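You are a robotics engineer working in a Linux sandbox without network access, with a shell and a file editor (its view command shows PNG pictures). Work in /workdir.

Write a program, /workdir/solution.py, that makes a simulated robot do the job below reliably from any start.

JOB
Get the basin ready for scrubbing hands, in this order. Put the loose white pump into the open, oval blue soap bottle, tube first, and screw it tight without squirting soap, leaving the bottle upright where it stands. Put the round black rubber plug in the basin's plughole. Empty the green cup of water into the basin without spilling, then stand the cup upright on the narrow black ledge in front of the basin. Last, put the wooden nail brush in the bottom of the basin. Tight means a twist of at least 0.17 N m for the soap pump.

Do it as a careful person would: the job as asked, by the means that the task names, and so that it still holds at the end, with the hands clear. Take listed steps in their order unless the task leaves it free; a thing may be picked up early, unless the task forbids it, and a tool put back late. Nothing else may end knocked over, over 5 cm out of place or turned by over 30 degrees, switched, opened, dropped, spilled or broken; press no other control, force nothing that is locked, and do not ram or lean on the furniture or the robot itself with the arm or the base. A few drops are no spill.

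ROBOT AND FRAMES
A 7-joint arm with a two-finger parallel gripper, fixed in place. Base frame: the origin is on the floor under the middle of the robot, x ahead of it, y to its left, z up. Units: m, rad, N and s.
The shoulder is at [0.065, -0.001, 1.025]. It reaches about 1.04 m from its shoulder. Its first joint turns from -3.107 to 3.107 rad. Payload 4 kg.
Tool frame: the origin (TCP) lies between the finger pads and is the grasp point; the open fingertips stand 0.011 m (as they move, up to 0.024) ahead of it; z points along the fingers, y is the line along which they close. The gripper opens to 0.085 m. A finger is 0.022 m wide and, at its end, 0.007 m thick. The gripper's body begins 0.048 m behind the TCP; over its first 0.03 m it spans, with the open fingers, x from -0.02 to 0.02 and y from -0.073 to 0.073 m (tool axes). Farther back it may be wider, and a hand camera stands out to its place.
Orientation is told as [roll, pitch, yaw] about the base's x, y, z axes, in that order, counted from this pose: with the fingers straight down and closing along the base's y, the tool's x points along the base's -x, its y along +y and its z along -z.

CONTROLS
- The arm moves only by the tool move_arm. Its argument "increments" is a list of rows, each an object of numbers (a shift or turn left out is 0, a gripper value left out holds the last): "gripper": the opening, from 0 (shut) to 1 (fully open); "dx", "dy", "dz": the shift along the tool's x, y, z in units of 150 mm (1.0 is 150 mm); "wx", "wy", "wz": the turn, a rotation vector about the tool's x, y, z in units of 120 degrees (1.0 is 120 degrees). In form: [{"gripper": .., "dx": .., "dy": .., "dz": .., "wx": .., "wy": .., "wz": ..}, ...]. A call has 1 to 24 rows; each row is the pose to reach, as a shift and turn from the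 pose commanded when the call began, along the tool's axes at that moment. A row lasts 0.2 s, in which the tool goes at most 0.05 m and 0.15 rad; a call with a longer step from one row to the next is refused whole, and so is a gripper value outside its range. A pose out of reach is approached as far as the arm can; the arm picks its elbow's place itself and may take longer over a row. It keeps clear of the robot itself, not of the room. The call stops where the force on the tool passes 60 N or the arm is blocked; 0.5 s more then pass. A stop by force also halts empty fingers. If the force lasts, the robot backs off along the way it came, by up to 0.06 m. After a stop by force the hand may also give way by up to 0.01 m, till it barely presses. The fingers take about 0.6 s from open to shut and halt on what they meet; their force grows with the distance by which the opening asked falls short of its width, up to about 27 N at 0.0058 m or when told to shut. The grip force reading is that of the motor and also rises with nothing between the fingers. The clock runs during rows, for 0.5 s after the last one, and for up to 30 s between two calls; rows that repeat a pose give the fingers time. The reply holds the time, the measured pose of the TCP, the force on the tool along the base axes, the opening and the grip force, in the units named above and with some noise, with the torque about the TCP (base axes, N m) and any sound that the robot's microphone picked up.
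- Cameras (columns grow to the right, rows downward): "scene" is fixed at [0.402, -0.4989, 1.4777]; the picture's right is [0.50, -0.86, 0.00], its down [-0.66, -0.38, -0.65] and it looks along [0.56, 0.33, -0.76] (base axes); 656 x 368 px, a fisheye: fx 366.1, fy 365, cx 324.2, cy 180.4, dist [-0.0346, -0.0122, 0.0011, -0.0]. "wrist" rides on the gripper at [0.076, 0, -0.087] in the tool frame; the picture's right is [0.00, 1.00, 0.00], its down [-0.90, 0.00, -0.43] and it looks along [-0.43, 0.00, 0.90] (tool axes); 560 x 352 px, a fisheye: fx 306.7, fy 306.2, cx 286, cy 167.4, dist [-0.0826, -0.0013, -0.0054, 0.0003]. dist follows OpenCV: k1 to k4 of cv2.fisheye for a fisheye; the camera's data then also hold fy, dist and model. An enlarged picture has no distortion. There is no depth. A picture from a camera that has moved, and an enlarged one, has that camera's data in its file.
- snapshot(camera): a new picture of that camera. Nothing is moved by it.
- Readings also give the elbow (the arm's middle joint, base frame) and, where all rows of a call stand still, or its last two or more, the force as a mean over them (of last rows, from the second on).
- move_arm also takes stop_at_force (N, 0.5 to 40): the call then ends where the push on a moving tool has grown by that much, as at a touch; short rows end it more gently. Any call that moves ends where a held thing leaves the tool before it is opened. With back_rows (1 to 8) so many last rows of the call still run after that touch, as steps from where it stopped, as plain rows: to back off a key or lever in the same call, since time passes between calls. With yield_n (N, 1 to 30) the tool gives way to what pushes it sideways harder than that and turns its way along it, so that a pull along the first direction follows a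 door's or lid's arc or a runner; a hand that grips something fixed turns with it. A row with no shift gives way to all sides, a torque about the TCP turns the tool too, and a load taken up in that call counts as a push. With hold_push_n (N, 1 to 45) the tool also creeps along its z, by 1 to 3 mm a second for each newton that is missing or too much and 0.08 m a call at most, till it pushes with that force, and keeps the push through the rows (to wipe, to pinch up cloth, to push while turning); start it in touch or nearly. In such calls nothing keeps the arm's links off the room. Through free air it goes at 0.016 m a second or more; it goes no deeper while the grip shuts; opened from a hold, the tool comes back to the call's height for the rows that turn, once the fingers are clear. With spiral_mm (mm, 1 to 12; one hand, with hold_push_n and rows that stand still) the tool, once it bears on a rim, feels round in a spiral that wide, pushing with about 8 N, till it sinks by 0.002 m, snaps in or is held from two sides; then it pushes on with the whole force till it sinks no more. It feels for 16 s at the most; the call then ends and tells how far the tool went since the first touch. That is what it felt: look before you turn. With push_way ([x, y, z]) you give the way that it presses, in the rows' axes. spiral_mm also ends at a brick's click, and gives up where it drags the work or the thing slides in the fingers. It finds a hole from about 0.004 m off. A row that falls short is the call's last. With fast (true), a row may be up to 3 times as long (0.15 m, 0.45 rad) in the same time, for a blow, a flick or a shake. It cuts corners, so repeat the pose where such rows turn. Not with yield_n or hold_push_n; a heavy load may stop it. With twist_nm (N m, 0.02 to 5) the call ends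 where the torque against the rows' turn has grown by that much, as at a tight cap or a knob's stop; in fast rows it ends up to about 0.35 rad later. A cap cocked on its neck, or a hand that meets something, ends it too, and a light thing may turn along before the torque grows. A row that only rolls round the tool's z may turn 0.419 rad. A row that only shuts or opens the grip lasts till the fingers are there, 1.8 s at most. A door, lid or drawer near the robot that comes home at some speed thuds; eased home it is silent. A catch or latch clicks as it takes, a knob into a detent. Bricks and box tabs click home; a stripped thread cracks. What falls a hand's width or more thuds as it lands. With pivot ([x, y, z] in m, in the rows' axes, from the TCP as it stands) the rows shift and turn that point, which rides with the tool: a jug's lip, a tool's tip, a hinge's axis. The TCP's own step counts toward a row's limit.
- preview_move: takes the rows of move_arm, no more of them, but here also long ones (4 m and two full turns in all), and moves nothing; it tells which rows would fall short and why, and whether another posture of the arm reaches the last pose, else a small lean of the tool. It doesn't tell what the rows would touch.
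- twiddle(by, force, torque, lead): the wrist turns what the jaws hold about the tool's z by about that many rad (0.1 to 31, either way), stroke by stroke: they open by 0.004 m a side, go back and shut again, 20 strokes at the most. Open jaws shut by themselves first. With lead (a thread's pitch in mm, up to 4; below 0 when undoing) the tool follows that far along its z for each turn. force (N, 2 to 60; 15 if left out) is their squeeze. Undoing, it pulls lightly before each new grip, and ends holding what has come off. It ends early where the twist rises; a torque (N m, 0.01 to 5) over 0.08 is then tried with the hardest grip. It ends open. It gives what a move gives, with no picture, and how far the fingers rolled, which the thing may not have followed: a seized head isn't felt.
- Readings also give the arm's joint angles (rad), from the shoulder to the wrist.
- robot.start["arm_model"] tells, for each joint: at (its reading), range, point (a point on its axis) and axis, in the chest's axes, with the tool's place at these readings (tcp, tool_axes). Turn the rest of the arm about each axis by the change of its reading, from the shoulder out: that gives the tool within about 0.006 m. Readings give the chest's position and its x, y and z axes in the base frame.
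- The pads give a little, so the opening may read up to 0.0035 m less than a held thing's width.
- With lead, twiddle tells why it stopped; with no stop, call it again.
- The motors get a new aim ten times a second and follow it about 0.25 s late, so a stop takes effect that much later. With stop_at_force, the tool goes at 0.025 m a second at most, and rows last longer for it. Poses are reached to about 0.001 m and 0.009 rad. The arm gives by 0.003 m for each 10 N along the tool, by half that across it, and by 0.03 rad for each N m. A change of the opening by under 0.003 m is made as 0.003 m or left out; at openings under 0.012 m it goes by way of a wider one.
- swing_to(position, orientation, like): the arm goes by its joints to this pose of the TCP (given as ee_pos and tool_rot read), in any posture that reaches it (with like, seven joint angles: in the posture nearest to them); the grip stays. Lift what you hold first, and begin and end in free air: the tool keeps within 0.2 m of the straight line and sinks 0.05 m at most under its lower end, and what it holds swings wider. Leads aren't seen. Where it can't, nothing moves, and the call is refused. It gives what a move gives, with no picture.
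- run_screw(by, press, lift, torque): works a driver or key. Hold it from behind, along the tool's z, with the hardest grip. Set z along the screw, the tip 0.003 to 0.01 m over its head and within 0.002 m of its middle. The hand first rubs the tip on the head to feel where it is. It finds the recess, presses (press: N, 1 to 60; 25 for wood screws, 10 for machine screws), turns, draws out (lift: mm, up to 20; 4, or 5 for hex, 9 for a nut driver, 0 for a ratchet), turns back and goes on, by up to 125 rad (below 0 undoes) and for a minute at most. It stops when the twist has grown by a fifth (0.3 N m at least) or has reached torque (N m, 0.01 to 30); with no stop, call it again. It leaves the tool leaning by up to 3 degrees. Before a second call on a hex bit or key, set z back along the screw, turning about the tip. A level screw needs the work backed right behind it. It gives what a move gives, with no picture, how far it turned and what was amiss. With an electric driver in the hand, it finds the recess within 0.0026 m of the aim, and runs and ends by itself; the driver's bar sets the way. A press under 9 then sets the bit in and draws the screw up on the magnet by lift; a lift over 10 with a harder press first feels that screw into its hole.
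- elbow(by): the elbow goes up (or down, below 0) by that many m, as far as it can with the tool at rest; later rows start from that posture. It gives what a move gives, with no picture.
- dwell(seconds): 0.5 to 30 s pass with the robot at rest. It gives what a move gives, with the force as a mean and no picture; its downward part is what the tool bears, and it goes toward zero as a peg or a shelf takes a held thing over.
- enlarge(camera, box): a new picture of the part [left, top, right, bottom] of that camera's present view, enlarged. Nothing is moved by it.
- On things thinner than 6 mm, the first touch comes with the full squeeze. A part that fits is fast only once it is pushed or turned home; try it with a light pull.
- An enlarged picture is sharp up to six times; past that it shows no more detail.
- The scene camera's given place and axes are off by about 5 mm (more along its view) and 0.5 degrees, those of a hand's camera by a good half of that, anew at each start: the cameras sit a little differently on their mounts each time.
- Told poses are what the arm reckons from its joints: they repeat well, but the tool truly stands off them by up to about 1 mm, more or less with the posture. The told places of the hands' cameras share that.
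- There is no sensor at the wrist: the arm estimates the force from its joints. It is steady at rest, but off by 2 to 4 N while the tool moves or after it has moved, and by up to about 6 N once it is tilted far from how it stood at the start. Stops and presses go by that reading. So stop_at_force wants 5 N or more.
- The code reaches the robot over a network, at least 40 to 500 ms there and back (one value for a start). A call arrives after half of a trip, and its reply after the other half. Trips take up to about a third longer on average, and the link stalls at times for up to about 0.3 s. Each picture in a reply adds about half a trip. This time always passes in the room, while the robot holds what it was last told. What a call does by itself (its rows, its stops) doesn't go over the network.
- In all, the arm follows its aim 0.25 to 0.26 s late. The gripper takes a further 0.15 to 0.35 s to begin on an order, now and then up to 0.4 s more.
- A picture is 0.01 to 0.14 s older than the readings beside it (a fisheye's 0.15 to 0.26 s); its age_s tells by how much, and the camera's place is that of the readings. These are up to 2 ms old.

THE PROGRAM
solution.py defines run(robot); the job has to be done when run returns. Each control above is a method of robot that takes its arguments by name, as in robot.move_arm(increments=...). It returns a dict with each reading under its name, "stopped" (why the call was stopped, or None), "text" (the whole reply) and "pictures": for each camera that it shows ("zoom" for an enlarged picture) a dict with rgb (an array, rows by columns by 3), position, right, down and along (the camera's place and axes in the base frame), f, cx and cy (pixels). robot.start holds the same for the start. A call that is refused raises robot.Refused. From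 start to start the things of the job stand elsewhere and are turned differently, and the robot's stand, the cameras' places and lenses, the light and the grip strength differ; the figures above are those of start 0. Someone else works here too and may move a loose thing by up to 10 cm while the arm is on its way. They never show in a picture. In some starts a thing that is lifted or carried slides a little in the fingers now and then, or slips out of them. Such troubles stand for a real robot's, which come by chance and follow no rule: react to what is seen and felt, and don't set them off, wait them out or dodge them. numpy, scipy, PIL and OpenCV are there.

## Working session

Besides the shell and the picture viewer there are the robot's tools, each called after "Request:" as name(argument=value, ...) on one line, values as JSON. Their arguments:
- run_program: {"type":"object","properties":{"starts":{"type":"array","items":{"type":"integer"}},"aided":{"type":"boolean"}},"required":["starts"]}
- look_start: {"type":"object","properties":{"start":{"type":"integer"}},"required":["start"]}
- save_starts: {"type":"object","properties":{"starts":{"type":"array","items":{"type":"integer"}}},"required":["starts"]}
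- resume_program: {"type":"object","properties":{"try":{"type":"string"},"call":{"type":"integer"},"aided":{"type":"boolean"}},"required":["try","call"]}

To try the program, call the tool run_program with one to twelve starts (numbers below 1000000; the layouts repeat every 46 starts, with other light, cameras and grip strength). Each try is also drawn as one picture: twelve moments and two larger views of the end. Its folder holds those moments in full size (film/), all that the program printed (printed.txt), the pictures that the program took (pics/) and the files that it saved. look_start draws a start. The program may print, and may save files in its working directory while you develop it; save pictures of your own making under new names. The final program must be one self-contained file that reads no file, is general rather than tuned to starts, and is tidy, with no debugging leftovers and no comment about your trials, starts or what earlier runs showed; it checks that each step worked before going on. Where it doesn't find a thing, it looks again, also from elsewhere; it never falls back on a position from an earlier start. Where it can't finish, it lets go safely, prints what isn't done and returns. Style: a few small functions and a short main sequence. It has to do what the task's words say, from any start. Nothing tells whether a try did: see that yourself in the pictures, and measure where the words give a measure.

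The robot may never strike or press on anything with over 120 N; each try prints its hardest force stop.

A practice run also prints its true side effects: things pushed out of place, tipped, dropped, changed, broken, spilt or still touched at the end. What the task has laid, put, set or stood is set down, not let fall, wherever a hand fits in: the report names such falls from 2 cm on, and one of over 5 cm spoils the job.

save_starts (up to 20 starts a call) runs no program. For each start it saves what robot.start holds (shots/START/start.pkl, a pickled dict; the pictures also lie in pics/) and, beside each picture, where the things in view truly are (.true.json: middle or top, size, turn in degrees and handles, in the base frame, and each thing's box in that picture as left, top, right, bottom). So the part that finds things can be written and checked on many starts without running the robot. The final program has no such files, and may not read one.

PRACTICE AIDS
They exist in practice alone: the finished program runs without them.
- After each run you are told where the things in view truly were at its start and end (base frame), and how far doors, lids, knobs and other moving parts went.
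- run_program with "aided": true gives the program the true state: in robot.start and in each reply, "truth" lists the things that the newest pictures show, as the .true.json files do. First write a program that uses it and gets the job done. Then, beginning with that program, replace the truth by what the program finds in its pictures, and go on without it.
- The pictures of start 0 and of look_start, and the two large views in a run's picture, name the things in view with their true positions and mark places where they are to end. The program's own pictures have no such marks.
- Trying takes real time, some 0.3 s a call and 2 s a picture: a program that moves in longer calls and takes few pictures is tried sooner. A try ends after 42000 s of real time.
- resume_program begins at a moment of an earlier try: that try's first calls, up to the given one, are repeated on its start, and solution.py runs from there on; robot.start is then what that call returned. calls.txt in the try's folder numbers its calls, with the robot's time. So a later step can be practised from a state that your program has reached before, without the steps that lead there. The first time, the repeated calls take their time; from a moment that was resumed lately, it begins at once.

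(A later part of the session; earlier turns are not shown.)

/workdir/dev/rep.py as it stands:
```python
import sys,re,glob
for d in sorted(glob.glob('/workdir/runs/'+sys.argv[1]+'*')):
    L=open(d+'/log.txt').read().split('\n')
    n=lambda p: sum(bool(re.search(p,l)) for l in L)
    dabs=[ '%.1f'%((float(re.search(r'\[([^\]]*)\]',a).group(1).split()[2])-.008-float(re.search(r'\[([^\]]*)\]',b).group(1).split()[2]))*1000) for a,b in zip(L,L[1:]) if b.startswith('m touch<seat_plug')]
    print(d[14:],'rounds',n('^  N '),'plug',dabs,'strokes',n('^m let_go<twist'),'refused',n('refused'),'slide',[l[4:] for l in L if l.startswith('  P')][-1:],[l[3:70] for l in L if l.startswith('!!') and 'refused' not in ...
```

```bash
cd /workdir/dev; cat p4_task.py; cat shim.py
```

```text
# ---------------------------------------------------------------- taking and putting

LIFT = .17


def approach(grasp, back=.06, up=.06):
    """The way in to a grasp: from above and behind it."""
    before = grasp @ shift(z=-back)
    return [shift(z=up) @ before, shift(z=up / 2) @ before, before, grasp @ shift(z=-back / 2), grasp]


def departures(grasp):
    """Ways up and out with a thing that has been gripped: straight up or backwards at first, and with a tilt."""
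    here, turned_as = shift(*place(grasp)), shift(*-place(grasp)) @ grasp
    return np.array([[shift(z=up) @ here @ turn(X, tilt * up) @ turned_as @ shift(z=-back * min(1, up / .02))
                      for up in np.array([.03, .15, .4, .6, .8, 1]) * (LIFT - back)]
                     for tilt in (0, 2.5, -2.5) for back in (0, .06)])


def plan_grasp(cell, name, grasps, costs, opening, uses):
    """The best grasp (given in the thing's frame) with which the thing can also be lifted and used."""
    paths = np.array([approach(cell.things[name] @ grasp) for grasp in grasps])
    marks = cell.rate(paths, width=opening, ignore=[name])
    bent_back = np.maximum(np.abs(cell.arm.postures(paths[:, 0])[0][:, 4]) - 1.7, 0)
    best, best_mark, costs = None, -np.inf, costs + bent_back / 2
    for rank, i in enumerate(np.argsort(costs - marks)):
        if marks[i] > 0 and marks[i] - costs[i] > best_mark and (rank < 24 or best is None):
            hold = np.linalg.inv(grasps[i])
            onward = [departures(paths[i, -1]), *(use(hold) for use in uses)]
            away, *used = (cell.rate(ways, width=opening, ignore=[name, 'neck']).max() for ways in onward)
            mark = min(marks[i], away + .1, min(used) - .05)
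            if mark > 0 and mark - costs[i] > best_mark:
                best, best_mark = i, mark - costs[i]
    require(best is not None, f'there is no way to take the {name}')
    return grasps[best]


def still_there(cell, name):
    mark, pose = find(snap(cell.arm), name, cell.things[name], .02, sweep=18, finest=.001)
    return mark > .6 * SURE_FROM_AFAR[name] and gap(pose, cell.things[name]) < .008


def take(cell, name, grasps, costs, opening, widths, uses):
    """Grip a thing, watching on the way in that it stays where it is; gives its pose in the tool's frame."""
    arm = cell.arm
    for watchful in (True, True, True, False):
        locate(cell, name)
        path = approach(cell.things[name] @ plan_grasp(cell, name, grasps, costs, opening, uses))
        cell.travel(path[0])
        arm.grip(opening)
        arrived = all((not watchful or still_there(cell, name)) and not arm.move(pose, step=.025, stop_at_force=12)
                      for pose in path[2:])
        if arrived and widths[0] < arm.grip(0) < widths[1]:
            hold = np.linalg.inv(arm.pose) @ cell.things.pop(name)
            cell.load, cell.source = load_balls(name, hold), arm.pose
            return hold
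        arm.grip(opening)
        arm.move(*path[np.argmin(gap(np.array(path), arm.pose))::-1], step=.025)
    raise Trouble(f'the {name} cannot be gripped')


def lift(cell):
    paths = departures(cell.arm.pose)
    path = paths[np.argmax(cell.rate(paths[:, 1:], from_here=True).clip(max=.6))]
    require(not cell.arm.move(*path, step=.02), 'what was gripped is not lifted')


def bring(cell, paths, ignore=()):
    """Carry what is held to the beginning of the best of some paths; gives that path."""
    path = cell.choose(paths, costs=cell.effort(paths[:, 0]) / 30, load=cell.load[:0], ignore=ignore)
    cell.travel(path[0])
    return path


def set_down(arm, force=9):
    """Lower what is held till it is borne, and take the push off again."""
    for _ in range(3):
        require(not arm.press(force, rows=9), 'what was held has got away')
        if arm.force[2] > force / 2:
            break
    arm.press(1, rows=4)


def scatter(spacing):
    """Sideways shifts that cover a growing disc evenly."""
    return [shift(*turn(Z, 2.4 * count)[:2, 0] * spacing * count ** .5) for count in range(16)]


def touch(arm, pose):
    """Lower what is held through a pose till it is stopped; gives how far below the pose that is."""
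    require(arm.move(shift(z=-.022) @ pose, step=.002, stop_at_force=8), 'no rim is felt')
    require(arm.width > .002, 'what was held has got away')
    return pose[2, 3] - arm.pose[2, 3]


def let_go(cell, opening, back=.06, up=.06):
    cell.arm.grip(opening)
    cell.load = cell.load[:0]
    cell.arm.move(*approach(cell.arm.pose, back, up)[::-1], step=.025)


def free_hand(cell):
    """Set down what is still held, where it came from if there is a way, and get clear."""
    arm = cell.arm
    arm.press(1, rows=3)
    if len(cell.load) and arm.grip(0) > .002:
        with suppress(Trouble):
            path = approach(shift(z=.01) @ cell.source)
            if gap(arm.pose, path[0]) > .1:
                arm.move(shift(z=np.clip(1.04 - arm.pose[2, 3], 0, .13)) @ arm.pose, step=.02)
            cell.travel(path[0])
            arm.move(*path, step=.025, stop_at_force=10)
        arm.move(shift(z=TOP - arm.pose[2, 3]) @ arm.pose, step=.004, stop_at_force=8)
    let_go(cell, min(OPEN, max(arm.width + .02, .045)), back=.03, up=np.clip(1 - arm.pose[2, 3], 0, .1))


# ---------------------------------------------------------------- the pump

NECK, PRESS, STROKE = .122, 34, 130 * DEG
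COLLAR = shift(-.0345, 0, .0145)
PUMP_MARKS = np.array([  # place beyond the collar's middle, height over the axis: head, stem, collar's edge, tube's tip
    (-.04, .005), (-.022, .005), (.01, .011), (.11, 0)])


def locate_bottle(cell, top):
    """Note where the bottle is by its top: its open neck or the pump's spout."""
    picture = locate(cell, 'bottle', top)
    cell.things[top] = cell.things['bottle']
    cell.things['bottle'] = find(picture, 'bottle', cell.things[top], 0)[1]


def pump_paths(cell, hold):
    """Ways down into the bottle's neck, each ending with the collar on the rim."""
    neck = shift(*place(cell.things['neck']) + Z * (NECK + .009))
    ends = [neck @ turn(Z, heading) @ turn(Y, 90 * DEG) @ np.linalg.inv(hold @ COLLAR) for heading in headings(10)]
    return np.array([[shift(z=z) @ end for z in (.125, .06, 0)] for end in ends])


def view_pump(arm, collar):
    """Pictures of the held pump's top and of its tube's tip."""
    return [zoom(arm, place(arm.pose @ collar @ shift(along)), .05) for along in (-.015, .108)]


def drift(old, new, plane, size, reach, step=.4):
    """How well a patch of a held thing is found again in a later picture, and how far along x it has moved."""
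    field, _ = new.lay_out(new.pose @ np.linalg.inv(old.pose) @ plane, np.add(size, reach) // step, step / 1000)
    patches = [old.lay_out(plane, np.array(size) // step, step / 1000 / scale)[0] for scale in (.85, 1, 1.2)]
    marks = np.max([cv2.matchTemplate(np.dstack(edges(field)), np.dstack(edges(patch)), cv2.TM_CCORR_NORMED)
                    for patch in patches], axis=(0, 1))
    return marks.max(), (marks.argmax() - len(marks) // 2) * step / 1000


def slide(before, now, collar, bend):
    """How the pump has slid between the pads since the views before, in which its collar had this pose."""
    places, heights = PUMP_MARKS.T
    tops = [drift(before[0], now[0], collar @ shift(along), size, (8, 1))[1]
            for along, size in zip(places, [(8, 11), (8, 8), (5, 11)])]
    top, stir = np.median(tops), np.median(np.abs(tops))
    mark, tip = drift(before[1], now[1], collar @ shift(places[-1], bend), (6, 4), (min(22, 5 + 6000 * stir), 5))
    log('  P', np.round(tops, 4) * 1000, '%.1f %.2f' % (tip * 1000, mark))
    if stir < .0007 and (mark < .6 or abs(tip) < .001):
        return np.eye(4)
    require(mark > .6, 'the pump has slid too far in the fingers')
    moves = np.r_[np.clip(tops, top - .0015, top + .0015), tip]
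    (foot, _, distance), = carry(np.linalg.inv(collar), place(before[0].pose)[None])
    slants = (places + moves - foot) / distance
    terms = np.c_[np.ones(4), slants, slants * places - heights * np.sign(distance)]
    forward, sideways, tilt = np.linalg.lstsq([*terms, (0, .1, 0)], [*moves, 0], rcond=None)[0]
    return shift(forward, 0, sideways) @ turn(Y, -tilt)


def neck_covered(cell):
    """Whether the collar has come down over the neck: a little below the rim it is then no bluer than above it."""
    rim = place(cell.things['neck']) + Z * NECK
    picture = zoom(cell.arm, rim, .03)
    x, y, _ = place(picture.pose) - rim
    front = shift(*rim) @ turn(Z, np.arctan2(y, x)) @ shift(.0142) @ turn(Y, 90 * DEG)
    zz_neck(picture, front @ shift(.0045))
    blue = tint(picture.lay_out(front, (11, 8), .0005)[0], BLUE)
    return blue[:, -5:].mean() - blue[:, :5].mean() < .2


def seat_pump(cell, seat):
    """Lower the collar onto the rim, and tap it along inward spirals till it slips over the neck."""
    shares = np.sqrt(np.linspace(1, 0, 48))
    for count, aside in enumerate(scatter(.0003)):
        depth = touch(cell.arm, aside @ seat)
        if neck_covered(cell):
            return
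        taps = [shift(*turn(Z, count + 23 * share)[:2, 0] * .003 * share, dip - depth) @ aside @ seat
                for share, dip in zip(shares, [-.0012, .0002] * 24)]
        cell.arm.send(taps[:24])
        cell.arm.send(taps[24:])
    raise Trouble('the collar does not go over the neck')


def take_pump(cell):
    options = list(product((40, 30, 50, 20, 10), (0, 12, -12)))
    grasps = np.array([COLLAR @ pointing(0, tilt * DEG, lean * DEG) @ shift(z=-.0145 - abs(lean) / 2500)
                       for tilt, lean in options])
    costs = np.abs(np.subtract(options, (40, 0))) @ [1 / 60, 1 / 20]
    return take(cell, 'pump', grasps, costs, .048, (.024, .032), [lambda hold: pump_paths(cell, hold)])


def insert_pump(cell):
    arm = cell.arm
    locate_bottle(cell, 'neck')
    hold = take_pump(cell)
    zz(cell, 'pump', hold)
    axis = hold[:3, 0]
    normal = np.cross(axis, Y) / np.linalg.norm(np.cross(axis, Y))
    collar = frame(axis, np.cross(normal, axis), normal, place(hold @ COLLAR))
    before, lying = view_pump(arm, collar), arm.pose @ collar
    tube = find(before[1], 'tube', lying @ shift(.098), (.001, .007), sweep=12)[1]
    bend = np.linalg.inv(lying)[1] @ tube[:, 3]
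    arm.reach(shift(z=.03) @ arm.pose, within=.005, step=.01)
    arm.reach(shift(z=.2) @ arm.pose, within=.005)
    top, _, seat = bring(cell, pump_paths(cell, hold), ignore=['neck'])
    zz(cell, 'pump', hold)
    now = view_pump(arm, collar)
    zz_slide(before, now, lying)
    slid = slide(before, now, lying, bend)
    log('  S bend %.1f' % (bend * 1000), place(slid) * 1000, 'tilt %.1f' % (slid[2, 0] / DEG))
    undo = collar @ np.linalg.inv(collar @ slid)
    arm.reach(top @ collar @ shift(y=-bend) @ np.linalg.inv(collar) @ undo)
    zz(cell, 'pump', np.linalg.inv(undo) @ hold)
    seat = seat @ undo
    require(not arm.move(shift(z=.04) @ seat, shift(z=.008) @ seat, step=.015, stop_at_force=10), 'the tube does not go in')
    zz(cell, 'pump', np.linalg.inv(undo) @ hold)
    seat_pump(cell, seat)
    cell.things['spout'] = cell.things.pop('neck')
    let_go(cell, .05)


def locate_spout(cell, twist=0.):
    """Note where bottle and spout point, keeping count of the bottle's turns; gives the angle between them."""
    locate_bottle(cell, 'spout')
    bottle = yaw_of(cell.things['bottle'])
    likely = cell.bottle_yaws[-1] - twist / 2 if cell.bottle_yaws else bottle
    cell.bottle_yaws.append(likely + wrap(bottle - likely, np.pi))
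    return yaw_of(cell.things['spout']) - bottle


def twist_head(cell, angle, force):
    """Turn the pump clockwise by its head, with the fingertips pressing on its collar by some force."""
    arm = cell.arm
    grasps = [cell.things['spout'] @ shift(z=.157) @ pointing(side, 0) for side in (0, np.pi)]
    wind_up = np.linspace(max(angle, 0), 0, 4)  # rolling back first keeps the elbow from drifting to the mast
    paths = np.array([[*(shift(z=.05) @ grasp @ turn(Z, part) for part in wind_up),
                       *(grasp @ turn(Z, part) for part in np.linspace(0, angle, 4))] for grasp in grasps])
    path = cell.choose(paths, costs=cell.effort(paths[:, 0]) / 10, width=.045, ignore=['spout'])
    cell.travel(path[0])
    arm.grip(.045)
    require(not arm.move(*path[1:4], spin=.14), 'the arm was stopped on its way')
    require(not arm.move(shift(z=.004) @ path[4], step=.02, stop_at_force=12), "the fingers miss the pump's head")
    arm.reach(path[4], within=.0006)
    width = arm.grip(0)
    require(.017 < width < .025, "the pump's head is not between the fingers")
    if force:
        arm.grip(width + .0035)
        arm.press(8)
        arm.grip(0)
        arm.press(force)
    arm.move(arm.pose @ turn(Z, angle), spin=.14, **({'hold_push_n': force} if force else {}))
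    if force:
        arm.press(1)
    let_go(cell, .045, up=0)


def tighten_pump(cell):
    """Turn the pump till the pressed-down bottle slips round with it, which takes about twice the twist asked."""
    locate_spout(cell)
    yaws = cell.bottle_yaws
    for _ in range(10):
        twist_head(cell, STROKE, PRESS)
        tight = locate_spout(cell, STROKE)
        if yaws[-2] - yaws[-1] > 45 * DEG:
            break
    require(yaws[-2] - yaws[-1] > 45 * DEG, 'the pump does not come tight')
    for _ in range(5):
        back = np.clip(yaws[-1] - yaws[0], -STROKE, STROKE)
        if abs(back) < 9 * DEG:
            return
        twist_head(cell, back, 0)
        require(abs(wrap(locate_spout(cell, back) - tight, np.pi)) < 20 * DEG, 'the pump has come loose again')
    raise Trouble('the bottle does not turn back')


# ---------------------------------------------------------------- the plug

def plug_paths(cell, hold):
    """Ways down to the plughole, each ending with the plug level with its flange."""
    ends = [cell.things['plughole'] @ turn(Z, heading) @ np.linalg.inv(hold) for heading in headings(15)]
    return np.array([[shift(z=.15) @ end @ shift(z=-.02), shift(z=.08) @ end, shift(z=.004) @ end] for end in ends])


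def seat_plug(arm, rim):
    """Dab the plug round the plughole till it sinks in."""
    for aside in scatter(.001):
        arm.reach(shift(z=.008) @ aside @ rim, step=.025)
        if touch(arm, aside @ rim) > .0024:
            return
    raise Trouble('the plug does not go into the plughole')


def put_plug(cell):
    arm = cell.arm
    options = [(heading, tilt) for heading in headings(15) for tilt in np.array([0, 12, 24, 36, 48]) * DEG]
    grasps = np.array([turn(Z, heading) @ shift(.006 * np.sin(tilt), 0, .0185 + .008 * np.sin(tilt))
                       @ pointing(0, tilt) @ shift(z=-.024) for heading, tilt in options])
    costs = np.array([tilt + .4 * abs(np.sin(heading)) for heading, tilt in options])
    hold = take(cell, 'plug', grasps, costs, .04, (.003, .026), [lambda hold: plug_paths(cell, hold)])
    zz(cell, 'plug', hold)
    lift(cell)
    _, over, rim = bring(cell, plug_paths(cell, hold))
    arm.reach(over, within=.005, step=.025)
    seat_plug(arm, rim)
    zz(cell, 'plug', hold)
    set_down(arm, 12)
    let_go(cell, .04, back=0, up=.1)
    hole = cell.things['plug'] = cell.things['plughole']
    mark, ring = find(look_at(cell, 'plughole', hole)[1], 'ring', hole, .012, finest=.0002)
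    require(mark > SURE['ring'] and gap(ring, hole) < .0015, 'the plug does not sit straight in the plughole')


# ---------------------------------------------------------------- the cup

CUP_RADIUS, CUP_HEIGHT, CARRY = .037, .1, .16


def pour_paths(cell, hold, start):
    """Ways from a pose to the basin, with the cup upright, and on to tip it about its lip."""
    facing, shares = np.arctan2(-hold[2, 1], -hold[2, 0]) + np.pi, np.linspace(0, 1, 9)
    lips = np.linalg.inv([hold @ turn(Z, facing + way * DEG) @ shift(CUP_RADIUS, 0, CUP_HEIGHT) for way in range(-90, 91, 30)])
    tips = np.array([[shift(*spot) @ turn(Z, heading + share * veer * DEG) @ turn(Y, share * 112 * DEG) for share in shares]
                     for spot in ((.03, -.03, .92), (.05, -.055, .95)) for heading in headings(30) for veer in (-50, 0, 50)])
    tippings = (tips[:, None] @ lips[:, None]).reshape(-1, len(shares), 4, 4)
    tippings = tippings[np.argsort(tippings[:, 0, 2, 3] - cell.rate(tippings[:, ::2], width=.07, load=cell.load[:0]))[:40]]
    return np.array([[*resample([start, at_least(tipping[0], z=start[2, 3])], count=8), *tipping] for tipping in tippings])


def ledge_paths(hold):
    spots = [shift(x, -.245, TOP) @ turn(Z, heading) for x in (.11, .14, .17, .2) for heading in headings(15)]
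    return np.array([[shift(z=CARRY) @ end, shift(z=.08) @ end, *approach(end)] for end in spots @ np.linalg.inv(hold)])


def empty_cup(cell):
    arm = cell.arm
    options = [(heading, tilt) for heading in headings(15) for tilt in np.array([45, 55, 65, 75]) * DEG]
    grasps = np.array([shift(z=.072) @ pointing(heading, tilt) @ shift(z=-.008) for heading, tilt in options])
    costs = np.array([abs(tilt - 55 * DEG) / 2 for _, tilt in options])
    lifted = lambda hold: shift(z=CARRY) @ cell.things['cup'] @ np.linalg.inv(hold)
    hold = take(cell, 'cup', grasps, costs, OPEN, (.055, .076), [lambda hold: pour_paths(cell, hold, lifted(hold)), ledge_paths])
    zz(cell, 'cup', hold)
    arm.reach(shift(z=CARRY) @ arm.pose, within=.005, step=.02)
    zz(cell, 'cup', hold)
    paths = pour_paths(cell, hold, arm.pose)
    path = cell.choose(paths, costs=paths[:, 8, 2, 3] * 2, from_here=True, load=cell.load[:0])
    require(not arm.move(*path[:9], step=.02, spin=.07), 'the cup does not get to the basin')
    zz(cell, 'cup', hold)
    stopped = arm.move(*path[9:11], spin=.08) or arm.move(*path[11:], spin=.03)
    arm.robot.dwell(seconds=2)
    zz(cell, 'cup', hold)
    arm.move(*path[np.argmin(gap(path, arm.pose)):6:-1])
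    require(not stopped, 'the cup cannot be tipped')
    path = bring(cell, ledge_paths(hold))
    arm.reach(shift(z=.016) @ path[-1], step=.025)
    zz(cell, 'cup', hold)
    set_down(arm)
    cell.things['cup'] = shift(*(arm.pose @ hold)[:2, 3], TOP)
    let_go(cell, OPEN)
    picture = locate(cell, 'cup')
    x, y, _ = place(cell.things['cup'])
    require(abs(x) < .23 and abs(y + .243) < .03, 'the cup does not stand on the ledge')
    bottom, _ = picture.lay_out(cell.things['cup'] @ shift(z=.01), (10, 10), .0015)
    colour = np.median(bottom, axis=(0, 1))
    require(colour[1] > .4 * colour.sum(), 'there is still water in the cup')


# ---------------------------------------------------------------- the brush

ON_BRISTLES = [turn(X, lean) for lean in (0, .2, -.2)]
ON_EDGE = [shift(y=.0155) @ turn(X, roll * DEG) @ shift(0, .017, -.0025) for roll in (60, 52)]


def brush_paths(hold, rests, sweep=0.):
    """Ways down to the floor beside the plug with the brush in one of some attitudes, and sideways away from it."""
    spots = [shift(.07 * np.cos(way), .06 * np.sin(way) - .006, BASIN_FLOOR + .005) @ turn(Z, way + side * DEG)
             for way in np.array([20, 0, -25, -50, 160, 180, 205, 230]) * DEG for side in (90, -90)]
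    stops = [shift(z=.15), shift(z=.08), shift(z=.018), shift(0, -sweep, .018)]
    return np.array([[spot @ stop @ rest @ np.linalg.inv(hold) for stop in stops] for spot in spots for rest in rests])


def brush_grasps(depth, skews, leans):
    """Grasps across the brush with the fingertips so far below its top, and their costs."""
    options = list(product((0, 180), skews, (0, 15, -15, 30, -30, 45, 60), leans, (0, .02, -.02, .034, -.034)))
    grasps = [shift(along, 0, .0345 - depth + abs(lean) / 5000) @ turn(X, lean * DEG)
              @ pointing((side + skew) * DEG, tilt * DEG) @ shift(z=-.0225) for side, skew, tilt, lean, along in options]
    return np.array(grasps), np.abs(options) @ [0, .01, .003, .01, 8]


def move_brush(cell, grasps, costs, rests, sweep=0.):
    arm = cell.arm
    hold = take(cell, 'brush', grasps, costs, .052, (.03, .047), [lambda hold: brush_paths(hold, rests, sweep)])
    zz(cell, 'brush', hold)
    lift(cell)
    _, _, low, aside = bring(cell, brush_paths(hold, rests, sweep))
    arm.reach(low, within=.002, step=.025)
    zz(cell, 'brush', hold)
    set_down(arm)
    zz(cell, 'brush', hold)
    cell.things['brush'] = shift(*(arm.pose @ hold)[:2, 3], BASIN_FLOOR + .005)
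    if sweep:
        arm.grip(arm.width + .008)
        zz(cell, 'brush', hold)
        arm.move(aside @ np.linalg.inv(low) @ arm.pose, step=.008, stop_at_force=10)
        zz(cell, 'brush', hold)
    let_go(cell, arm.width if sweep else .052, back=0, up=.15)


def put_brush(cell):
    """Put the brush in the basin; if it lies on its side, stand it on an edge from which it tips onto its bristles."""
    move_brush(cell, *brush_grasps(.023, (0, 15, -15), (0, 12, -12, 24, -24, 34, -34)), ON_BRISTLES)
    for _ in range(3):
        if toppled(locate(cell, 'brush'), cell.things['brush']) is None:
            require((np.abs(cell.things['brush'][:2, 3]) < (.11, .075)).all(), 'the brush is not in the bottom of the basin')
            return
        move_brush(cell, *brush_grasps(.012, [0], (-8, -16, -24, -32)), ON_EDGE, sweep=.03)
    raise Trouble('the brush stays on its side')


# ---------------------------------------------------------------- the job

STEPS = [  # what to do, what to look over first, what it achieves
    (get_bearings, [], 'find the basin'),
    (insert_pump, ['bottle', 'pump', 'plug', 'cup', 'brush'], 'put the pump into the bottle'),
    (tighten_pump, [], 'screw the pump tight'),
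    (put_plug, ['plug', 'cup', 'brush'], 'plug the basin'),
    (empty_cup, ['cup', 'brush'], 'empty the cup and stand it on the ledge'),
    (put_brush, ['brush'], 'put the brush in the basin')]


def attempt(cell, step, loose):
    """Carry out a step, beginning afresh after a mishap; tells whether it got done."""
    for _ in range(4):
        try:
            if loose:
                survey(cell, loose)
            step(cell)
            return True
        except (Trouble, cell.arm.robot.Refused) as trouble:
            print(f'{step.__name__}: {trouble}')
            with suppress(Trouble, cell.arm.robot.Refused):
                free_hand(cell)
    return False


def run(robot):
    cell = Cell(robot)
    for done, (step, loose, _) in enumerate(STEPS):
        if not attempt(cell, step, loose):
            print('Not done:', '; '.join(aim for *_, aim in STEPS[done:]))
            return
    with suppress(Trouble, robot.Refused):
        survey(cell, [])


# ---- dev shim
import traceback,sys,pickle,time
np.set_printoptions(precision=4,suppress=True,linewidth=250)
_log=open('log.txt','w',buffering=1)
def log(*a): print(*a,file=_log)
TRUE={}; CELL=[]; KEEP=[]; FINDS=[]
NAMES={'blue soap bottle':'bottle','soap pump':'pump','rubber basin plug':'plug','plastic cup':'cup','nail brush':'brush','plughole':'plughole','white basin':'basin','soap pump head':'head'}
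def note(r):
    tr=r.get('truth') or []
    if isinstance(tr,dict): tr=tr.get('things',[])
    for t in tr:
        if t['name'] in NAMES: TRUE[NAMES[t['name']]]=dict(t,t=r.get('t'))
    return r
def stack(skip=()):
    f=sys._getframe(2); names=[]
    while f and f.f_code.co_name not in('run','attempt') and len(names)<6: names.append(f.f_code.co_name); f=f.f_back
    return '<'.join(n for n in names if n not in('send','move','<genexpr>','<listcomp>'))[:26]
_read=Arm.read
SKIP=('t','ee_pos','tool_rot','wrist_force','moment','gripper_width','gripper_force','joint angles','elbow','chest position','chest axes',"joints allow a turn about the tool's z of",'mean force','truth','stops so far')
def read(self,r):
    out=_read(self,r)
    extra=[l[:130] for l in r.get('text','').split('\n') if l.split(':')[0] not in SKIP and l]
    log('m',stack(),r['t'],place(self.pose),'q',self.joints.round(1),'F',self.force.round(0),'w',self.width,r['gripper_force'],extra or '')
    return out
Arm.read=read
def true_pose(cell,name):
    t=TRUE[{'spout':'pump','neck':'bottle','ring':'plug','back':'brush','washstand':'basin'}.get(name,name)]; P=cell.arm.base@shift(*t.get('centre',t.get('top')))@turn(Z,t.get('yaw',0)*DEG)
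    if name=='spout': P=P@turn(Z,-90*DEG)
    if name=='pump':
        h=place(cell.arm.base@shift(*TRUE['head']['centre']))-place(P); a=yaw_of(P)+np.pi/2
        if np.cos(a)*h[0]+np.sin(a)*h[1]>0: a+=np.pi
        P=shift(*place(P))@turn(Z,a)@shift(-.0125)
    return P,t
_find=find
def find(picture,name,guess,reach,*a,**k):
    t0=time.time(); m,P=_find(picture,name,guess,reach,*a,**k); e=''
    try:
        T,t=true_pose(CELL[0],name); sym=SHAPES[name][0]*DEG
        e='err %s %.0f  z %.3f tilt %s @%s'%(((place(P)-place(T))[:2]*1000).round(1),wrap(yaw_of(P)-yaw_of(T),sym)/DEG if sym else 0,T[2,3],t.get('tilt'),t['t'])
    except KeyError: T=None
    if 'calibrate' not in stack() or 'look_at' in stack():
        if not FINDS or FINDS[-1]['id']!=id(picture) or not np.allclose(FINDS[-1]['pose'],picture.pose):
            FINDS.append(dict(id=id(picture),data=dict(picture.data,rgb=cv2.imencode('.jpg',picture.data['rgb'],[1,97,cv2.IMWRITE_JPEG_SAMPLING_FACTOR,cv2.IMWRITE_JPEG_SAMPLING_FACTOR_444])[1]),pose=picture.pose,free=cv2.imencode('.png',picture.free.astype(np.uint8))[1],finds=[],where=stack()))
        FINDS[-1]['finds'].append(dict(name=name,guess=guess,reach=reach,mark=m,found=P,true=T))
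    if 'calibrate' not in stack() or 'look_at' in stack(): log('  f',stack(),name,'%.2f'%m,place(P)[:2],'%.0f'%(yaw_of(P)/DEG),'off %.1f'%(gap(P,guess)*1000),e,'%.1fs'%(time.time()-t0))
    return m,P
def zz(cell,name,hold):
    arm=cell.arm; P=arm.pose@hold; note(arm.robot.snapshot(camera='wrist')); rec=dict(name=name,hold=hold,tool=arm.pose,width=arm.width,base=arm.base,mount=arm.mount,true=dict(TRUE),things=dict(cell.things))
    rec['wrist']=LAST['pictures']['wrist']
    KEEP.append(rec); t=TRUE.get(name)
    if t:
        c=P@{'pump':shift(.0125,0,.0145),'plug':shift(z=.019),'cup':shift(z=.05),'brush':shift(z=.017)}[name]
        d=(place(arm.base@shift(*t['centre']))-place(c))*1000; ax=c[:3,0] if name=='pump' else c[:3,2]
        log('  H',name,'in tool',(d@arm.pose[:3,:3]).round(1),'world',d.round(1),'tilt',t.get('tilt'),'expected %.0f'%np.degrees(np.arccos(min(1,abs(ax[2])))),'@',t['t'],LAST.get('t'))
def zz_slide(before,now,lying):
    KEEP.append(dict(name='slide',pics=[dict(data=p.data,pose=p.pose) for p in before+now],lying=lying,true=dict(TRUE)))
def zz_neck(picture,front):
    KEEP.append(dict(name='neck',data=picture.data,pose=picture.pose,front=front,true=dict(TRUE)))
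    t=tint(picture.lay_out(front,(30,8),.0005)[0],BLUE).mean(0)
    log('  N',(t[::4]*10).astype(int),'%.2f'%t[28:33].mean(),'true z',TRUE.get('pump',{}).get('centre'),TRUE.get('pump',{}).get('tilt'))
LAST={}
class Spy:
    def __init__(s,r): s.r=r; s.start=r.start; s.Refused=r.Refused
    def __getattr__(s,k):
        def call(**kw):
            try: r=getattr(s.r,k)(**kw)
            except s.Refused as e:
                log('!! refused',k,str(e)[:400],{a:np.round(b,3) for a,b in kw.items() if a!='increments'}); raise
            if k in('snapshot','enlarge'): note(r); LAST.clear(); LAST.update(r)
            return r
        return call
_init=Cell.__init__
def init(self,robot): _init(self,robot); CELL[:]=[self]
Cell.__init__=init
_require=require
def require(c,why):
    if not c: log('!!',why,stack())
    _require(c,why)
_attempt=attempt
def attempt(cell,step,loose):
    log('=====',step.__name__,place(cell.arm.mount)*1000); return _attempt(cell,step,loose)
_run=run
def run(robot):
    note(robot.start)
    try: _run(Spy(robot))
    except Exception as e: log('FAILED',traceback.format_exc()); print('FAILED',repr(e))
    pickle.dump(KEEP,open('keep.pkl','wb')); pickle.dump(FINDS,open('finds.pkl','wb'))
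```

```bash
cd /workdir/dev; cat l.sh; python3 rep.py 065; grep -n -A60 '===== put_brush' ../runs/065_start232/log.txt | cut -c1-220 | head -120
```

```text
#!/bin/bash
# usage: l.sh width grep-pattern [dirs]
cd /workdir; w=${1:-200}; p=${2:-.}; shift; shift; ds="$@"; [ -z "$ds" ] && { n=$(ls -d runs/* | tail -1 | cut -c6-8); ds=$(ls -d runs/${n}_*); }
for d in $ds; do echo "## $d"; grep -E "$p" $d/log.txt | sed 's/array(//g; s/; the commanded pose now.*//; s/\[ */[/g; s/  */ /g; s/\([[ -]\)0\./\1./g; s/ @None//; s/ tilt None//; s/ [.0-9]*s$//' | cut -c1-$w; done; date
065_start232 rounds 4 plug ['1.2', '1.0', '2.5'] strokes 6 refused 0 slide ['[0.  0.  0.4] -0.4 0.70'] []
065_start233 rounds 3 plug ['4.6'] strokes 6 refused 0 slide ['[0. 0. 0.] 0.0 0.72'] []
065_start234 rounds 2 plug ['-2.5', '-0.2', '-3.6', '-3.3', '-2.7', '-4.1', '-1.3', '-3.8', '-3.9', '-1.5', '-4.4', '-3.3', '-2.8', '-3.9', '3.0'] strokes 6 refused 0 slide ['[-0.4  0.   0. ] 0.0 0.83'] ['the pump has slid too far in the fingers slide<insert_pump']
065_start235 rounds 1 plug ['4.2'] strokes 6 refused 1 slide ['[-1.2 -1.6 -1.2] 1.2 0.66'] ['what was gripped is not lifted lift<put_plug']
065_start236 rounds 4 plug ['4.7'] strokes 6 refused 0 slide ['[0.  0.  0.4] 0.0 0.67'] ['what was gripped is not lifted lift<move_brush<put_brush']
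065_start237 rounds 4 plug ['3.7'] strokes 6 refused 0 slide ['[0.  0.  0.4] -0.4 0.71'] []
065_start238 rounds 5 plug ['4.2'] strokes 6 refused 1 slide ['[0.  0.  0.4] 0.0 0.74'] []
065_start239 rounds 2 plug [] strokes 6 refused 0 slide ['[-0.4 -2.  -0.4] 4.8 0.70'] ['the arm was stopped on its way reach<travel<bring<put_plu']
065_start330 rounds 3 plug ['4.0'] strokes 6 refused 1 slide ['[0.  0.  0.4] -0.4 0.66'] []
065_start357 rounds 4 plug ['2.3', '1.1', '3.5'] strokes 6 refused 2 slide ['[0. 0. 0.] 0.0 0.47'] []
288:===== put_brush [ 1.9062  2.6475 -1.0028]
289-m reach<travel<go_over<surve 504.3 [ 0.1697 -0.2714  1.0829] q [-1.1  0.1  0.2  1.7 -0.1  1.1  0.5] F [ 0. -1.  0.] w 0.0848 0.1 
290-m grip<go_over<survey 506.7 [ 0.1698 -0.2715  1.0826] q [-1.1  0.1  0.2  1.7 -0.1  1.1  0.5] F [ 0. -2.  0.] w 0.0 20.1 
291-  f survey brush 0.76 [-0.1888 -0.2057] 54 off 354.5 err [-0.6  0.7] 2  z 0.761 tilt 0 @None 0.6s
292-m swing<travel<go_over<look_ 510.6 [-0.0799 -0.228   0.9696] q [-0.6  0.2  0.1  2.  -0.6  0.7  1.2] F [-0. -2. -0.] w 0.0 20.9 
293-m reach<travel<go_over<look_ 512.1 [-0.1673 -0.2278  0.8769] q [-0.5  0.4  0.   2.1 -0.7  0.3  1.2] F [-1. -1.  0.] w 0.0 20.3 
294-m grip<go_over<look_at<locat 513.8 [-0.1671 -0.2275  0.8776] q [-0.5  0.4  0.   2.1 -0.7  0.3  1.2] F [-0. -2. -0.] w 0.0848 0.0 
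295-  f look_at<locate<take<move_b brush 0.81 [-0.1875 -0.2069] 52 off 1.8 err [ 0.7 -0.5] -0  z 0.761 tilt 0 @None 0.4s
296-m reach<travel<take<move_bru 516.8 [-0.08   -0.2279  1.0398] q [-0.6  0.1  0.2  1.8 -0.4  0.9  1. ] F [-0. -2. -1.] w 0.0848 0.0 
297-m swing<travel<take<move_bru 528.8 [-0.0797 -0.2354  1.0402] q [-0.7  0.1  0.3  1.9 -0.7  0.9 -2.8] F [ 0. -0. -0.] w 0.0848 0.0 
298-m reach<travel<take<move_bru 530.5 [-0.1514 -0.2355  0.8896] q [-0.6  0.4  0.   2.2 -1.3  0.4 -2.8] F [-1. -2. -0.] w 0.0848 0.2 
299-m grip<take<move_brush<put_b 532.1 [-0.1512 -0.2355  0.8903] q [-0.6  0.4  0.   2.2 -1.3  0.4 -2.8] F [-1. -2. -1.] w 0.052 0.0 
300-  f still_there<take<move_brus brush 0.77 [-0.1877 -0.2055] 52 off 1.4 err [0.5 0.9] -0  z 0.761 tilt 0 @None 0.1s
301-m take<move_brush<put_brush 535.5 [-0.1515 -0.2357  0.8308] q [-0.7  0.6  0.   2.2 -1.8  0.4 -2.2] F [-1. -1. -1.] w 0.052 0.2 
302-  f still_there<take<move_brus brush 0.76 [-0.1878 -0.2041] 52 off 2.8 err [0.3 2.3] -0  z 0.761 tilt 0 @None 0.0s
303-m take<move_brush<put_brush 537.8 [-0.1645 -0.225   0.8059] q [-0.6  0.6  0.   2.2 -1.9  0.4 -2.1] F [-0. -2. -1.] w 0.052 0.0 
304-  f still_there<take<move_brus brush 0.72 [-0.1878 -0.2041] 52 off 2.8 err [0.3 2.3] -0  z 0.761 tilt 0 @None 0.0s
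305-m take<move_brush<put_brush 540.1 [-0.1776 -0.2145  0.7808] q [-0.6  0.7  0.   2.2 -2.   0.5 -2. ] F [-1. -2. -0.] w 0.052 0.0 
306-m grip<take<move_brush<put_b 542.0 [-0.1793 -0.212   0.7888] q [-0.6  0.7  0.   2.2 -2.   0.5 -2. ] F [-0. -3. 12.] w 0.0284 26.7 
307-m grip<take<move_brush<put_b 544.6 [-0.1803 -0.2106  0.7945] q [-0.6  0.7  0.   2.2 -2.   0.5 -2. ] F [-0. -2. -1.] w 0.052 0.0 
308-m take<move_brush<put_brush 546.5 [-0.1508 -0.2371  0.8785] q [-0.6  0.4  0.1  2.2 -1.3  0.4 -2.8] F [-0. -1. -1.] w 0.052 0.0 
309-m reach<travel<go_over<look_ 548.5 [-0.0793 -0.2371  1.0404] q [-0.6  0.1  0.3  1.9 -0.7  0.9 -2.8] F [-1. -1.  0.] w 0.052 0.1 
310-m swing<travel<go_over<look_ 560.4 [-0.0802 -0.2288  1.0402] q [-0.6  0.1  0.2  1.8 -0.4  0.9  1. ] F [-2. -2. -1.] w 0.052 0.0 
311-m reach<travel<go_over<look_ 562.2 [-0.1655 -0.2291  0.8766] q [-0.5  0.4  0.   2.1 -0.7  0.3  1.2] F [-1. -1. -1.] w 0.052 0.0 
312-m grip<go_over<look_at<locat 563.5 [-0.1653 -0.2294  0.8766] q [-0.5  0.4  0.   2.1 -0.7  0.3  1.2] F [-1. -2. -1.] w 0.0852 0.0 
313-  f look_at<locate<take<move_b brush 0.78 [-0.1857 -0.2068] 52 off 1.8 err [ 1.1 -0.4] -0  z 0.761 tilt 0 @None 0.4s
314-m reach<travel<take<move_bru 566.9 [ 0.0212 -0.2301  1.04  ] q [-0.8  0.2  0.2  1.8 -0.5  1.   1.3] F [-0. -2. -1.] w 0.0852 0.1 
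315-m swing<travel<take<move_bru 571.0 [ 0.0195 -0.2381  1.0404] q [-0.7 -0.   0.   2.1  0.2  0.5  2.4] F [ 0. -3. -1.] w 0.0852 0.0 
316-m reach<travel<take<move_bru 573.6 [-0.1786 -0.2385  0.8851] q [0.2 0.4 0.4 2.2 1.2 0.3 0.9] F [-1. -3. -1.] w 0.0852 0.1 
317-m grip<take<move_brush<put_b 574.9 [-0.178  -0.2384  0.8853] q [0.2 0.4 0.4 2.2 1.2 0.3 0.9] F [-0. -3. -1.] w 0.052 0.0 
318-  f still_there<take<move_brus brush 0.67 [-0.184  -0.2045] 52 off 2.8 err [2.7 1.9] -0  z 0.761 tilt 0 @None 0.0s
319-m take<move_brush<put_brush 577.9 [-0.1747 -0.2333  0.8541] q [ 0.5  0.6  0.9  2.2  1.4 -0.1  0.6] F [-1. -3. -1.] w 0.052 0.1 ['the forearm leant on something, up to 90 N', 'hardest press of base, trunk or arm so fa
320-m grip<take<move_brush<put_b 578.9 [-0.1754 -0.2331  0.8549] q [ 0.5  0.6  0.9  2.2  1.4 -0.1  0.6] F [-1. -4. -1.] w 0.052 0.0 ['the forearm leant on something, up to 44 N', 'hardest press of base, trunk or arm so f
321-m take<move_brush<put_brush 580.2 [-0.1784 -0.2384  0.8849] q [0.2 0.4 0.4 2.2 1.2 0.3 0.9] F [-1. -3. -1.] w 0.052 0.0 ['the forearm leant on something, up to 16 N', 'hardest press of base, trunk or arm so far: 89 N
322-m reach<travel<go_over<look_ 582.7 [ 0.0191 -0.2373  1.0398] q [-0.4 -0.   0.3  2.1  0.3  0.5  2.4] F [-0. -3.  0.] w 0.052 0.0 ['hardest press of base, trunk or arm so far: 89 N']
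323-m swing<travel<go_over<look_ 587.5 [ 0.0204 -0.1852  1.0396] q [-0.9  0.7  0.   0.9 -0.3  1.9  2.5] F [ 0. -0. -1.] w 0.052 0.0 ['hardest press of base, trunk or arm so far: 89 N']
324-m reach<travel<go_over<look_ 590.2 [-0.1635 -0.185   0.9372] q [-0.6  0.8 -0.   1.2 -0.3  1.5  2.3] F [-1. -0. -1.] w 0.052 0.0 ['hardest press of base, trunk or arm so far: 89 N']
325-m grip<go_over<look_at<locat 592.5 [-0.1644 -0.1853  0.9373] q [-0.6  0.8 -0.   1.2 -0.3  1.5  2.3] F [-1. -0. -0.] w 0.0852 0.1 ['hardest press of base, trunk or arm so far: 89 N']
326-  f look_at<locate<take<move_b brush 0.82 [-0.185  -0.2064] 52 off 0.8 err [ 1.8 -0.1] -0  z 0.761 tilt 0 @None 0.4s
327-m reach<travel<take<move_bru 595.7 [ 0.0203 -0.1847  1.0405] q [-0.9  0.7 -0.   0.9 -0.3  1.8  2.5] F [-1.  0. -0.] w 0.0852 0.1 ['hardest press of base, trunk or arm so far: 89 N']
328-m swing<travel<take<move_bru 600.5 [ 0.0191 -0.2382  1.0403] q [-0.7 -0.  -0.   2.1  0.2  0.5  2.4] F [-0. -3. -1.] w 0.0852 0.1 ['hardest press of base, trunk or arm so far: 89 N']
329-m reach<travel<take<move_bru 603.1 [-0.1776 -0.2377  0.8846] q [0.2 0.4 0.4 2.2 1.2 0.3 0.9] F [-2. -4. -0.] w 0.0852 0.2 ['hardest press of base, trunk or arm so far: 89 N']
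330-m grip<take<move_brush<put_b 604.5 [-0.1767 -0.2371  0.8846] q [0.2 0.4 0.4 2.2 1.2 0.3 0.9] F [-0. -3. -1.] w 0.052 0.0 ['hardest press of base, trunk or arm so far: 89 N']
331-  f still_there<take<move_brus brush 0.69 [-0.1846 -0.2043] 52 off 2.2 err [2.2 2.1] -0  z 0.761 tilt 0 @None 0.1s
332-m take<move_brush<put_brush 607.3 [-0.1754 -0.2359  0.8493] q [ 0.5  0.6  0.8  2.2  1.5 -0.1  0.5] F [-0. -4. -0.] w 0.052 0.1 ['the forearm leant on something, up to 57 N', 'hardest press of base, trunk or arm so fa
333-m grip<take<move_brush<put_b 608.2 [-0.1752 -0.2357  0.8494] q [ 0.5  0.6  0.8  2.2  1.5 -0.1  0.5] F [-0. -4. -0.] w 0.052 0.0 ['the forearm leant on something, up to 9 N', 'hardest press of base, trunk or arm so fa
334-m take<move_brush<put_brush 609.5 [-0.1775 -0.2381  0.8848] q [0.2 0.4 0.4 2.2 1.2 0.3 0.9] F [-1. -4. -2.] w 0.052 0.1 ['the forearm leant on something, up to 7 N', 'hardest press of base, trunk or arm so far: 89 N'
335-m reach<travel<go_over<look_ 612.0 [ 0.0189 -0.2381  1.0415] q [-0.4 -0.   0.3  2.1  0.3  0.5  2.4] F [-1. -4. -2.] w 0.052 0.0 ['hardest press of base, trunk or arm so far: 89 N']
336-m swing<travel<go_over<look_ 616.9 [ 0.02   -0.1843  1.0396] q [-0.9  0.7  0.   0.9 -0.3  1.9  2.5] F [-2.  0. -2.] w 0.052 0.0 ['hardest press of base, trunk or arm so far: 89 N']
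337-m reach<travel<go_over<look_ 618.8 [-0.1638 -0.1853  0.9366] q [-0.6  0.8 -0.   1.1 -0.3  1.5  2.3] F [-1.  0. -0.] w 0.052 0.0 ['hardest press of base, trunk or arm so far: 89 N']
338-m grip<go_over<look_at<locat 620.1 [-0.1632 -0.1853  0.9371] q [-0.6  0.8 -0.   1.1 -0.3  1.5  2.3] F [-0.  1.  0.] w 0.0852 0.0 ['hardest press of base, trunk or arm so far: 89 N']
339-  f look_at<locate<take<move_b brush 0.83 [-0.1859 -0.2067] 52 off 0.9 err [ 0.9 -0.3] -0  z 0.761 tilt 0 @None 0.4s
340-m reach<travel<take<move_bru 623.1 [ 0.0207 -0.1853  1.0402] q [-0.9  0.7 -0.   0.9 -0.3  1.8  2.5] F [-0.  1. -1.] w 0.0852 0.0 ['hardest press of base, trunk or arm so far: 89 N']
341-m swing<travel<take<move_bru 627.9 [ 0.0195 -0.238   1.0401] q [-0.7 -0.  -0.   2.1  0.2  0.5  2.4] F [-1. -2. -1.] w 0.0852 0.1 ['hardest press of base, trunk or arm so far: 89 N']
342-m reach<travel<take<move_bru 630.5 [-0.1781 -0.2384  0.8848] q [0.2 0.4 0.4 2.2 1.2 0.3 0.9] F [-0. -2. -0.] w 0.0852 0.2 ['hardest press of base, trunk or arm so far: 89 N']
343-m grip<take<move_brush<put_b 632.0 [-0.1776 -0.2384  0.8849] q [0.2 0.4 0.4 2.2 1.2 0.3 0.9] F [-1. -3. -1.] w 0.052 0.1 ['hardest press of base, trunk or arm so far: 89 N']
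344-m take<move_brush<put_brush 634.6 [-0.1722 -0.2321  0.8545] q [ 0.5  0.6  0.9  2.2  1.4 -0.1  0.6] F [-1. -2. -1.] w 0.052 0.1 ['the forearm leant on something, up to 85 N', 'hardest press of base, trunk or arm so fa
345-m grip<take<move_brush<put_b 635.5 [-0.1728 -0.2321  0.8555] q [ 0.5  0.6  0.9  2.2  1.4 -0.1  0.6] F [-1. -3. -1.] w 0.052 0.1 ['the forearm leant on something, up to 47 N', 'hardest press of base, trunk or arm so f
346-m take<move_brush<put_brush 636.8 [-0.1797 -0.2389  0.8842] q [0.2 0.5 0.4 2.2 1.2 0.3 0.9] F [ 0. -2. -0.] w 0.052 0.0 ['the forearm leant on something, up to 20 N', 'hardest press of base, trunk or arm so far: 89 N
347-m press<free_hand 638.1 [-0.1793 -0.2387  0.8827] q [0.3 0.5 0.4 2.2 1.2 0.3 0.9] F [ 0. -2. -0.] w 0.052 0.1 ['hardest press of base, trunk or arm so far: 89 N']
348-m grip<let_go<free_hand 639.4 [-0.1793 -0.2387  0.8828] q [0.2 0.5 0.4 2.2 1.2 0.3 0.9] F [ 0. -2. -0.] w 0.0721 0.0 ['hardest press of base, trunk or arm so far: 89 N']
```

```bash
cd /workdir/dev; cat ../runs/065_start232/printed.txt; grep -n '!!\|stopp' ../runs/065_start232/log.txt | cut -c1-260 | head -70
```

```text
put_brush: the brush cannot be gripped
put_brush: the brush cannot be gripped
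put_brush: the brush cannot be gripped
put_brush: the brush cannot be gripped
Not done: put the brush in the basin
70:m touch<seat_pump<insert_pum 118.8 [ 0.0025 -0.2567  0.8829] q [-0.1  0.6  0.   2.2  1.3  0.9  0.4] F [-1. -4.  0.] w 0.0275 26.7 ["stopped in row 8: the force on the tool changed by as much as was asked; the commanded pose now lies on the row's line, as fa
74:m touch<seat_pump<insert_pum 131.7 [ 0.0031 -0.2568  0.8832] q [-0.1  0.6  0.   2.2  1.3  0.9  0.5] F [-1. -3.  0.] w 0.0275 26.8 ["stopped in row 4: the force on the tool changed by as much as was asked; the commanded pose now lies on the row's line, as fa
78:m touch<seat_pump<insert_pum 144.6 [ 0.0022 -0.2562  0.8826] q [-0.1  0.6  0.1  2.2  1.3  0.9  0.5] F [-1. -3.  0.] w 0.0275 26.9 ["stopped in row 4: the force on the tool changed by as much as was asked; the commanded pose now lies on the row's line, as fa
82:m touch<seat_pump<insert_pum 158.2 [ 0.0041 -0.2573  0.874 ] q [-0.1  0.6  0.1  2.2  1.4  0.9  0.4] F [-1. -2.  1.] w 0.0275 27.0 ["stopped in row 8: the force on the tool changed by as much as was asked; the commanded pose now lies on the row's line, as fa
229:m touch<seat_plug<put_plug 405.3 [ 0.0073 -0.0111  0.8185] q [-1.   0.9 -0.1  1.3 -0.4  0.7  1.3] F [ 0. -3.  0.] w 0.0041 23.8 ["stopped in row 8: the force on the tool changed by as much as was asked; the commanded pose now lies on the row's line, as far
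231:m touch<seat_plug<put_plug 408.6 [ 0.007  -0.0101  0.819 ] q [-1.   0.9 -0.1  1.3 -0.4  0.7  1.2] F [ 0. -2.  0.] w 0.0041 23.3 ["stopped in row 9: the force on the tool changed by as much as was asked; the commanded pose now lies on the row's line, as far
233:m touch<seat_plug<put_plug 412.3 [ 0.0081 -0.0119  0.8165] q [-1.   0.9 -0.1  1.3 -0.4  0.7  1.3] F [-1. -1.  0.] w 0.0041 23.1 ["stopped in row 10: the force on the tool changed by as much as was asked; the commanded pose now lies on the row's line, as fa
319:m take<move_brush<put_brush 577.9 [-0.1747 -0.2333  0.8541] q [ 0.5  0.6  0.9  2.2  1.4 -0.1  0.6] F [-1. -3. -1.] w 0.052 0.1 ['the forearm leant on something, up to 90 N', 'hardest press of base, trunk or arm so far: 89 N', 'stopped in row 3: the arm was
332:m take<move_brush<put_brush 607.3 [-0.1754 -0.2359  0.8493] q [ 0.5  0.6  0.8  2.2  1.5 -0.1  0.5] F [-0. -4. -0.] w 0.052 0.1 ['the forearm leant on something, up to 57 N', 'hardest press of base, trunk or arm so far: 89 N', 'stopped in row 3: the arm was
344:m take<move_brush<put_brush 634.6 [-0.1722 -0.2321  0.8545] q [ 0.5  0.6  0.9  2.2  1.4 -0.1  0.6] F [-1. -2. -1.] w 0.052 0.1 ['the forearm leant on something, up to 85 N', 'hardest press of base, trunk or arm so far: 89 N', 'stopped in row 3: the arm was
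363:m take<move_brush<put_brush 675.0 [-0.1736 -0.2324  0.8567] q [ 0.5  0.6  0.9  2.2  1.4 -0.1  0.6] F [-1. -3. -0.] w 0.0524 0.0 ['the forearm leant on something, up to 89 N', 'hardest press of base, trunk or arm so far: 89 N', 'stopped in row 3: the arm wa
376:m take<move_brush<put_brush 704.3 [-0.1746 -0.2348  0.8537] q [ 0.5  0.6  0.9  2.2  1.4 -0.1  0.5] F [-1. -3.  1.] w 0.0524 0.0 ['the forearm leant on something, up to 84 N', 'hardest press of base, trunk or arm so far: 89 N', 'stopped in row 3: the arm wa
389:m take<move_brush<put_brush 733.3 [-0.1742 -0.2336  0.8532] q [ 0.5  0.6  0.9  2.2  1.3 -0.1  0.6] F [ 0. -3. -0.] w 0.0524 0.0 ['the forearm leant on something, up to 95 N', 'hardest press of base, trunk or arm so far: 94 N', 'stopped in row 3: the arm wa
401:m take<move_brush<put_brush 761.1 [-0.1709 -0.2313  0.8573] q [ 0.5  0.6  0.9  2.2  1.3 -0.1  0.6] F [-2. -4. -1.] w 0.0524 0.0 ['the forearm leant on something, up to 106 N', 'hardest press of base, trunk or arm so far: 103 N', 'stopped in row 3: the arm 
420:m take<move_brush<put_brush 801.8 [-0.1745 -0.2336  0.8546] q [ 0.5  0.6  0.9  2.2  1.4 -0.1  0.6] F [-1. -2. -1.] w 0.0524 0.1 ['the forearm leant on something, up to 85 N', 'hardest press of base, trunk or arm so far: 103 N', 'stopped in row 3: the arm w
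433:m take<move_brush<put_brush 833.3 [-0.1709 -0.2314  0.8561] q [ 0.5  0.6  0.9  2.2  1.4 -0.1  0.6] F [-1. -3. -0.] w 0.0524 0.0 ['the forearm leant on something, up to 79 N', 'hardest press of base, trunk or arm so far: 103 N', 'stopped in row 3: the arm w
446:m take<move_brush<put_brush 865.8 [-0.1753 -0.2326  0.8547] q [ 0.5  0.6  0.9  2.2  1.3 -0.1  0.6] F [-0. -3.  1.] w 0.0524 0.1 ['the forearm leant on something, up to 83 N', 'hardest press of base, trunk or arm so far: 103 N', 'stopped in row 3: the arm w
458:m take<move_brush<put_brush 894.6 [-0.1757 -0.2327  0.8559] q [ 0.5  0.6  0.9  2.2  1.4 -0.1  0.6] F [-1. -4.  0.] w 0.0524 0.0 ['the forearm leant on something, up to 85 N', 'hardest press of base, trunk or arm so far: 103 N', 'stopped in row 3: the arm w
477:m take<move_brush<put_brush 935.3 [-0.1779 -0.2381  0.8474] q [ 0.5  0.6  0.8  2.2  1.4 -0.   0.6] F [-2. -3.  0.] w 0.052 0.1 ['the forearm leant on something, up to 18 N', 'hardest press of base, trunk or arm so far: 103 N', 'stopped in row 3: the arm wa
490:m take<move_brush<put_brush 963.6 [-0.1755 -0.2338  0.8541] q [ 0.5  0.6  0.9  2.2  1.4 -0.1  0.6] F [-1. -3.  0.] w 0.052 0.1 ['the forearm leant on something, up to 88 N', 'hardest press of base, trunk or arm so far: 103 N', 'stopped in row 3: the arm wa
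503:m take<move_brush<put_brush 992.2 [-0.1742 -0.2337  0.8536] q [ 0.5  0.6  0.9  2.2  1.4 -0.1  0.6] F [-2. -3. -0.] w 0.052 0.1 ['the forearm leant on something, up to 85 N', 'hardest press of base, trunk or arm so far: 103 N', 'stopped in row 3: the arm wa
515:m take<move_brush<put_brush 1020.8 [-0.1752 -0.234   0.8508] q [ 0.5  0.6  0.8  2.2  1.3 -0.1  0.6] F [-1. -3. -0.] w 0.052 0.0 ['the forearm leant on something, up to 84 N', 'hardest press of base, trunk or arm so far: 103 N', 'stopped in row 3: the arm w
```

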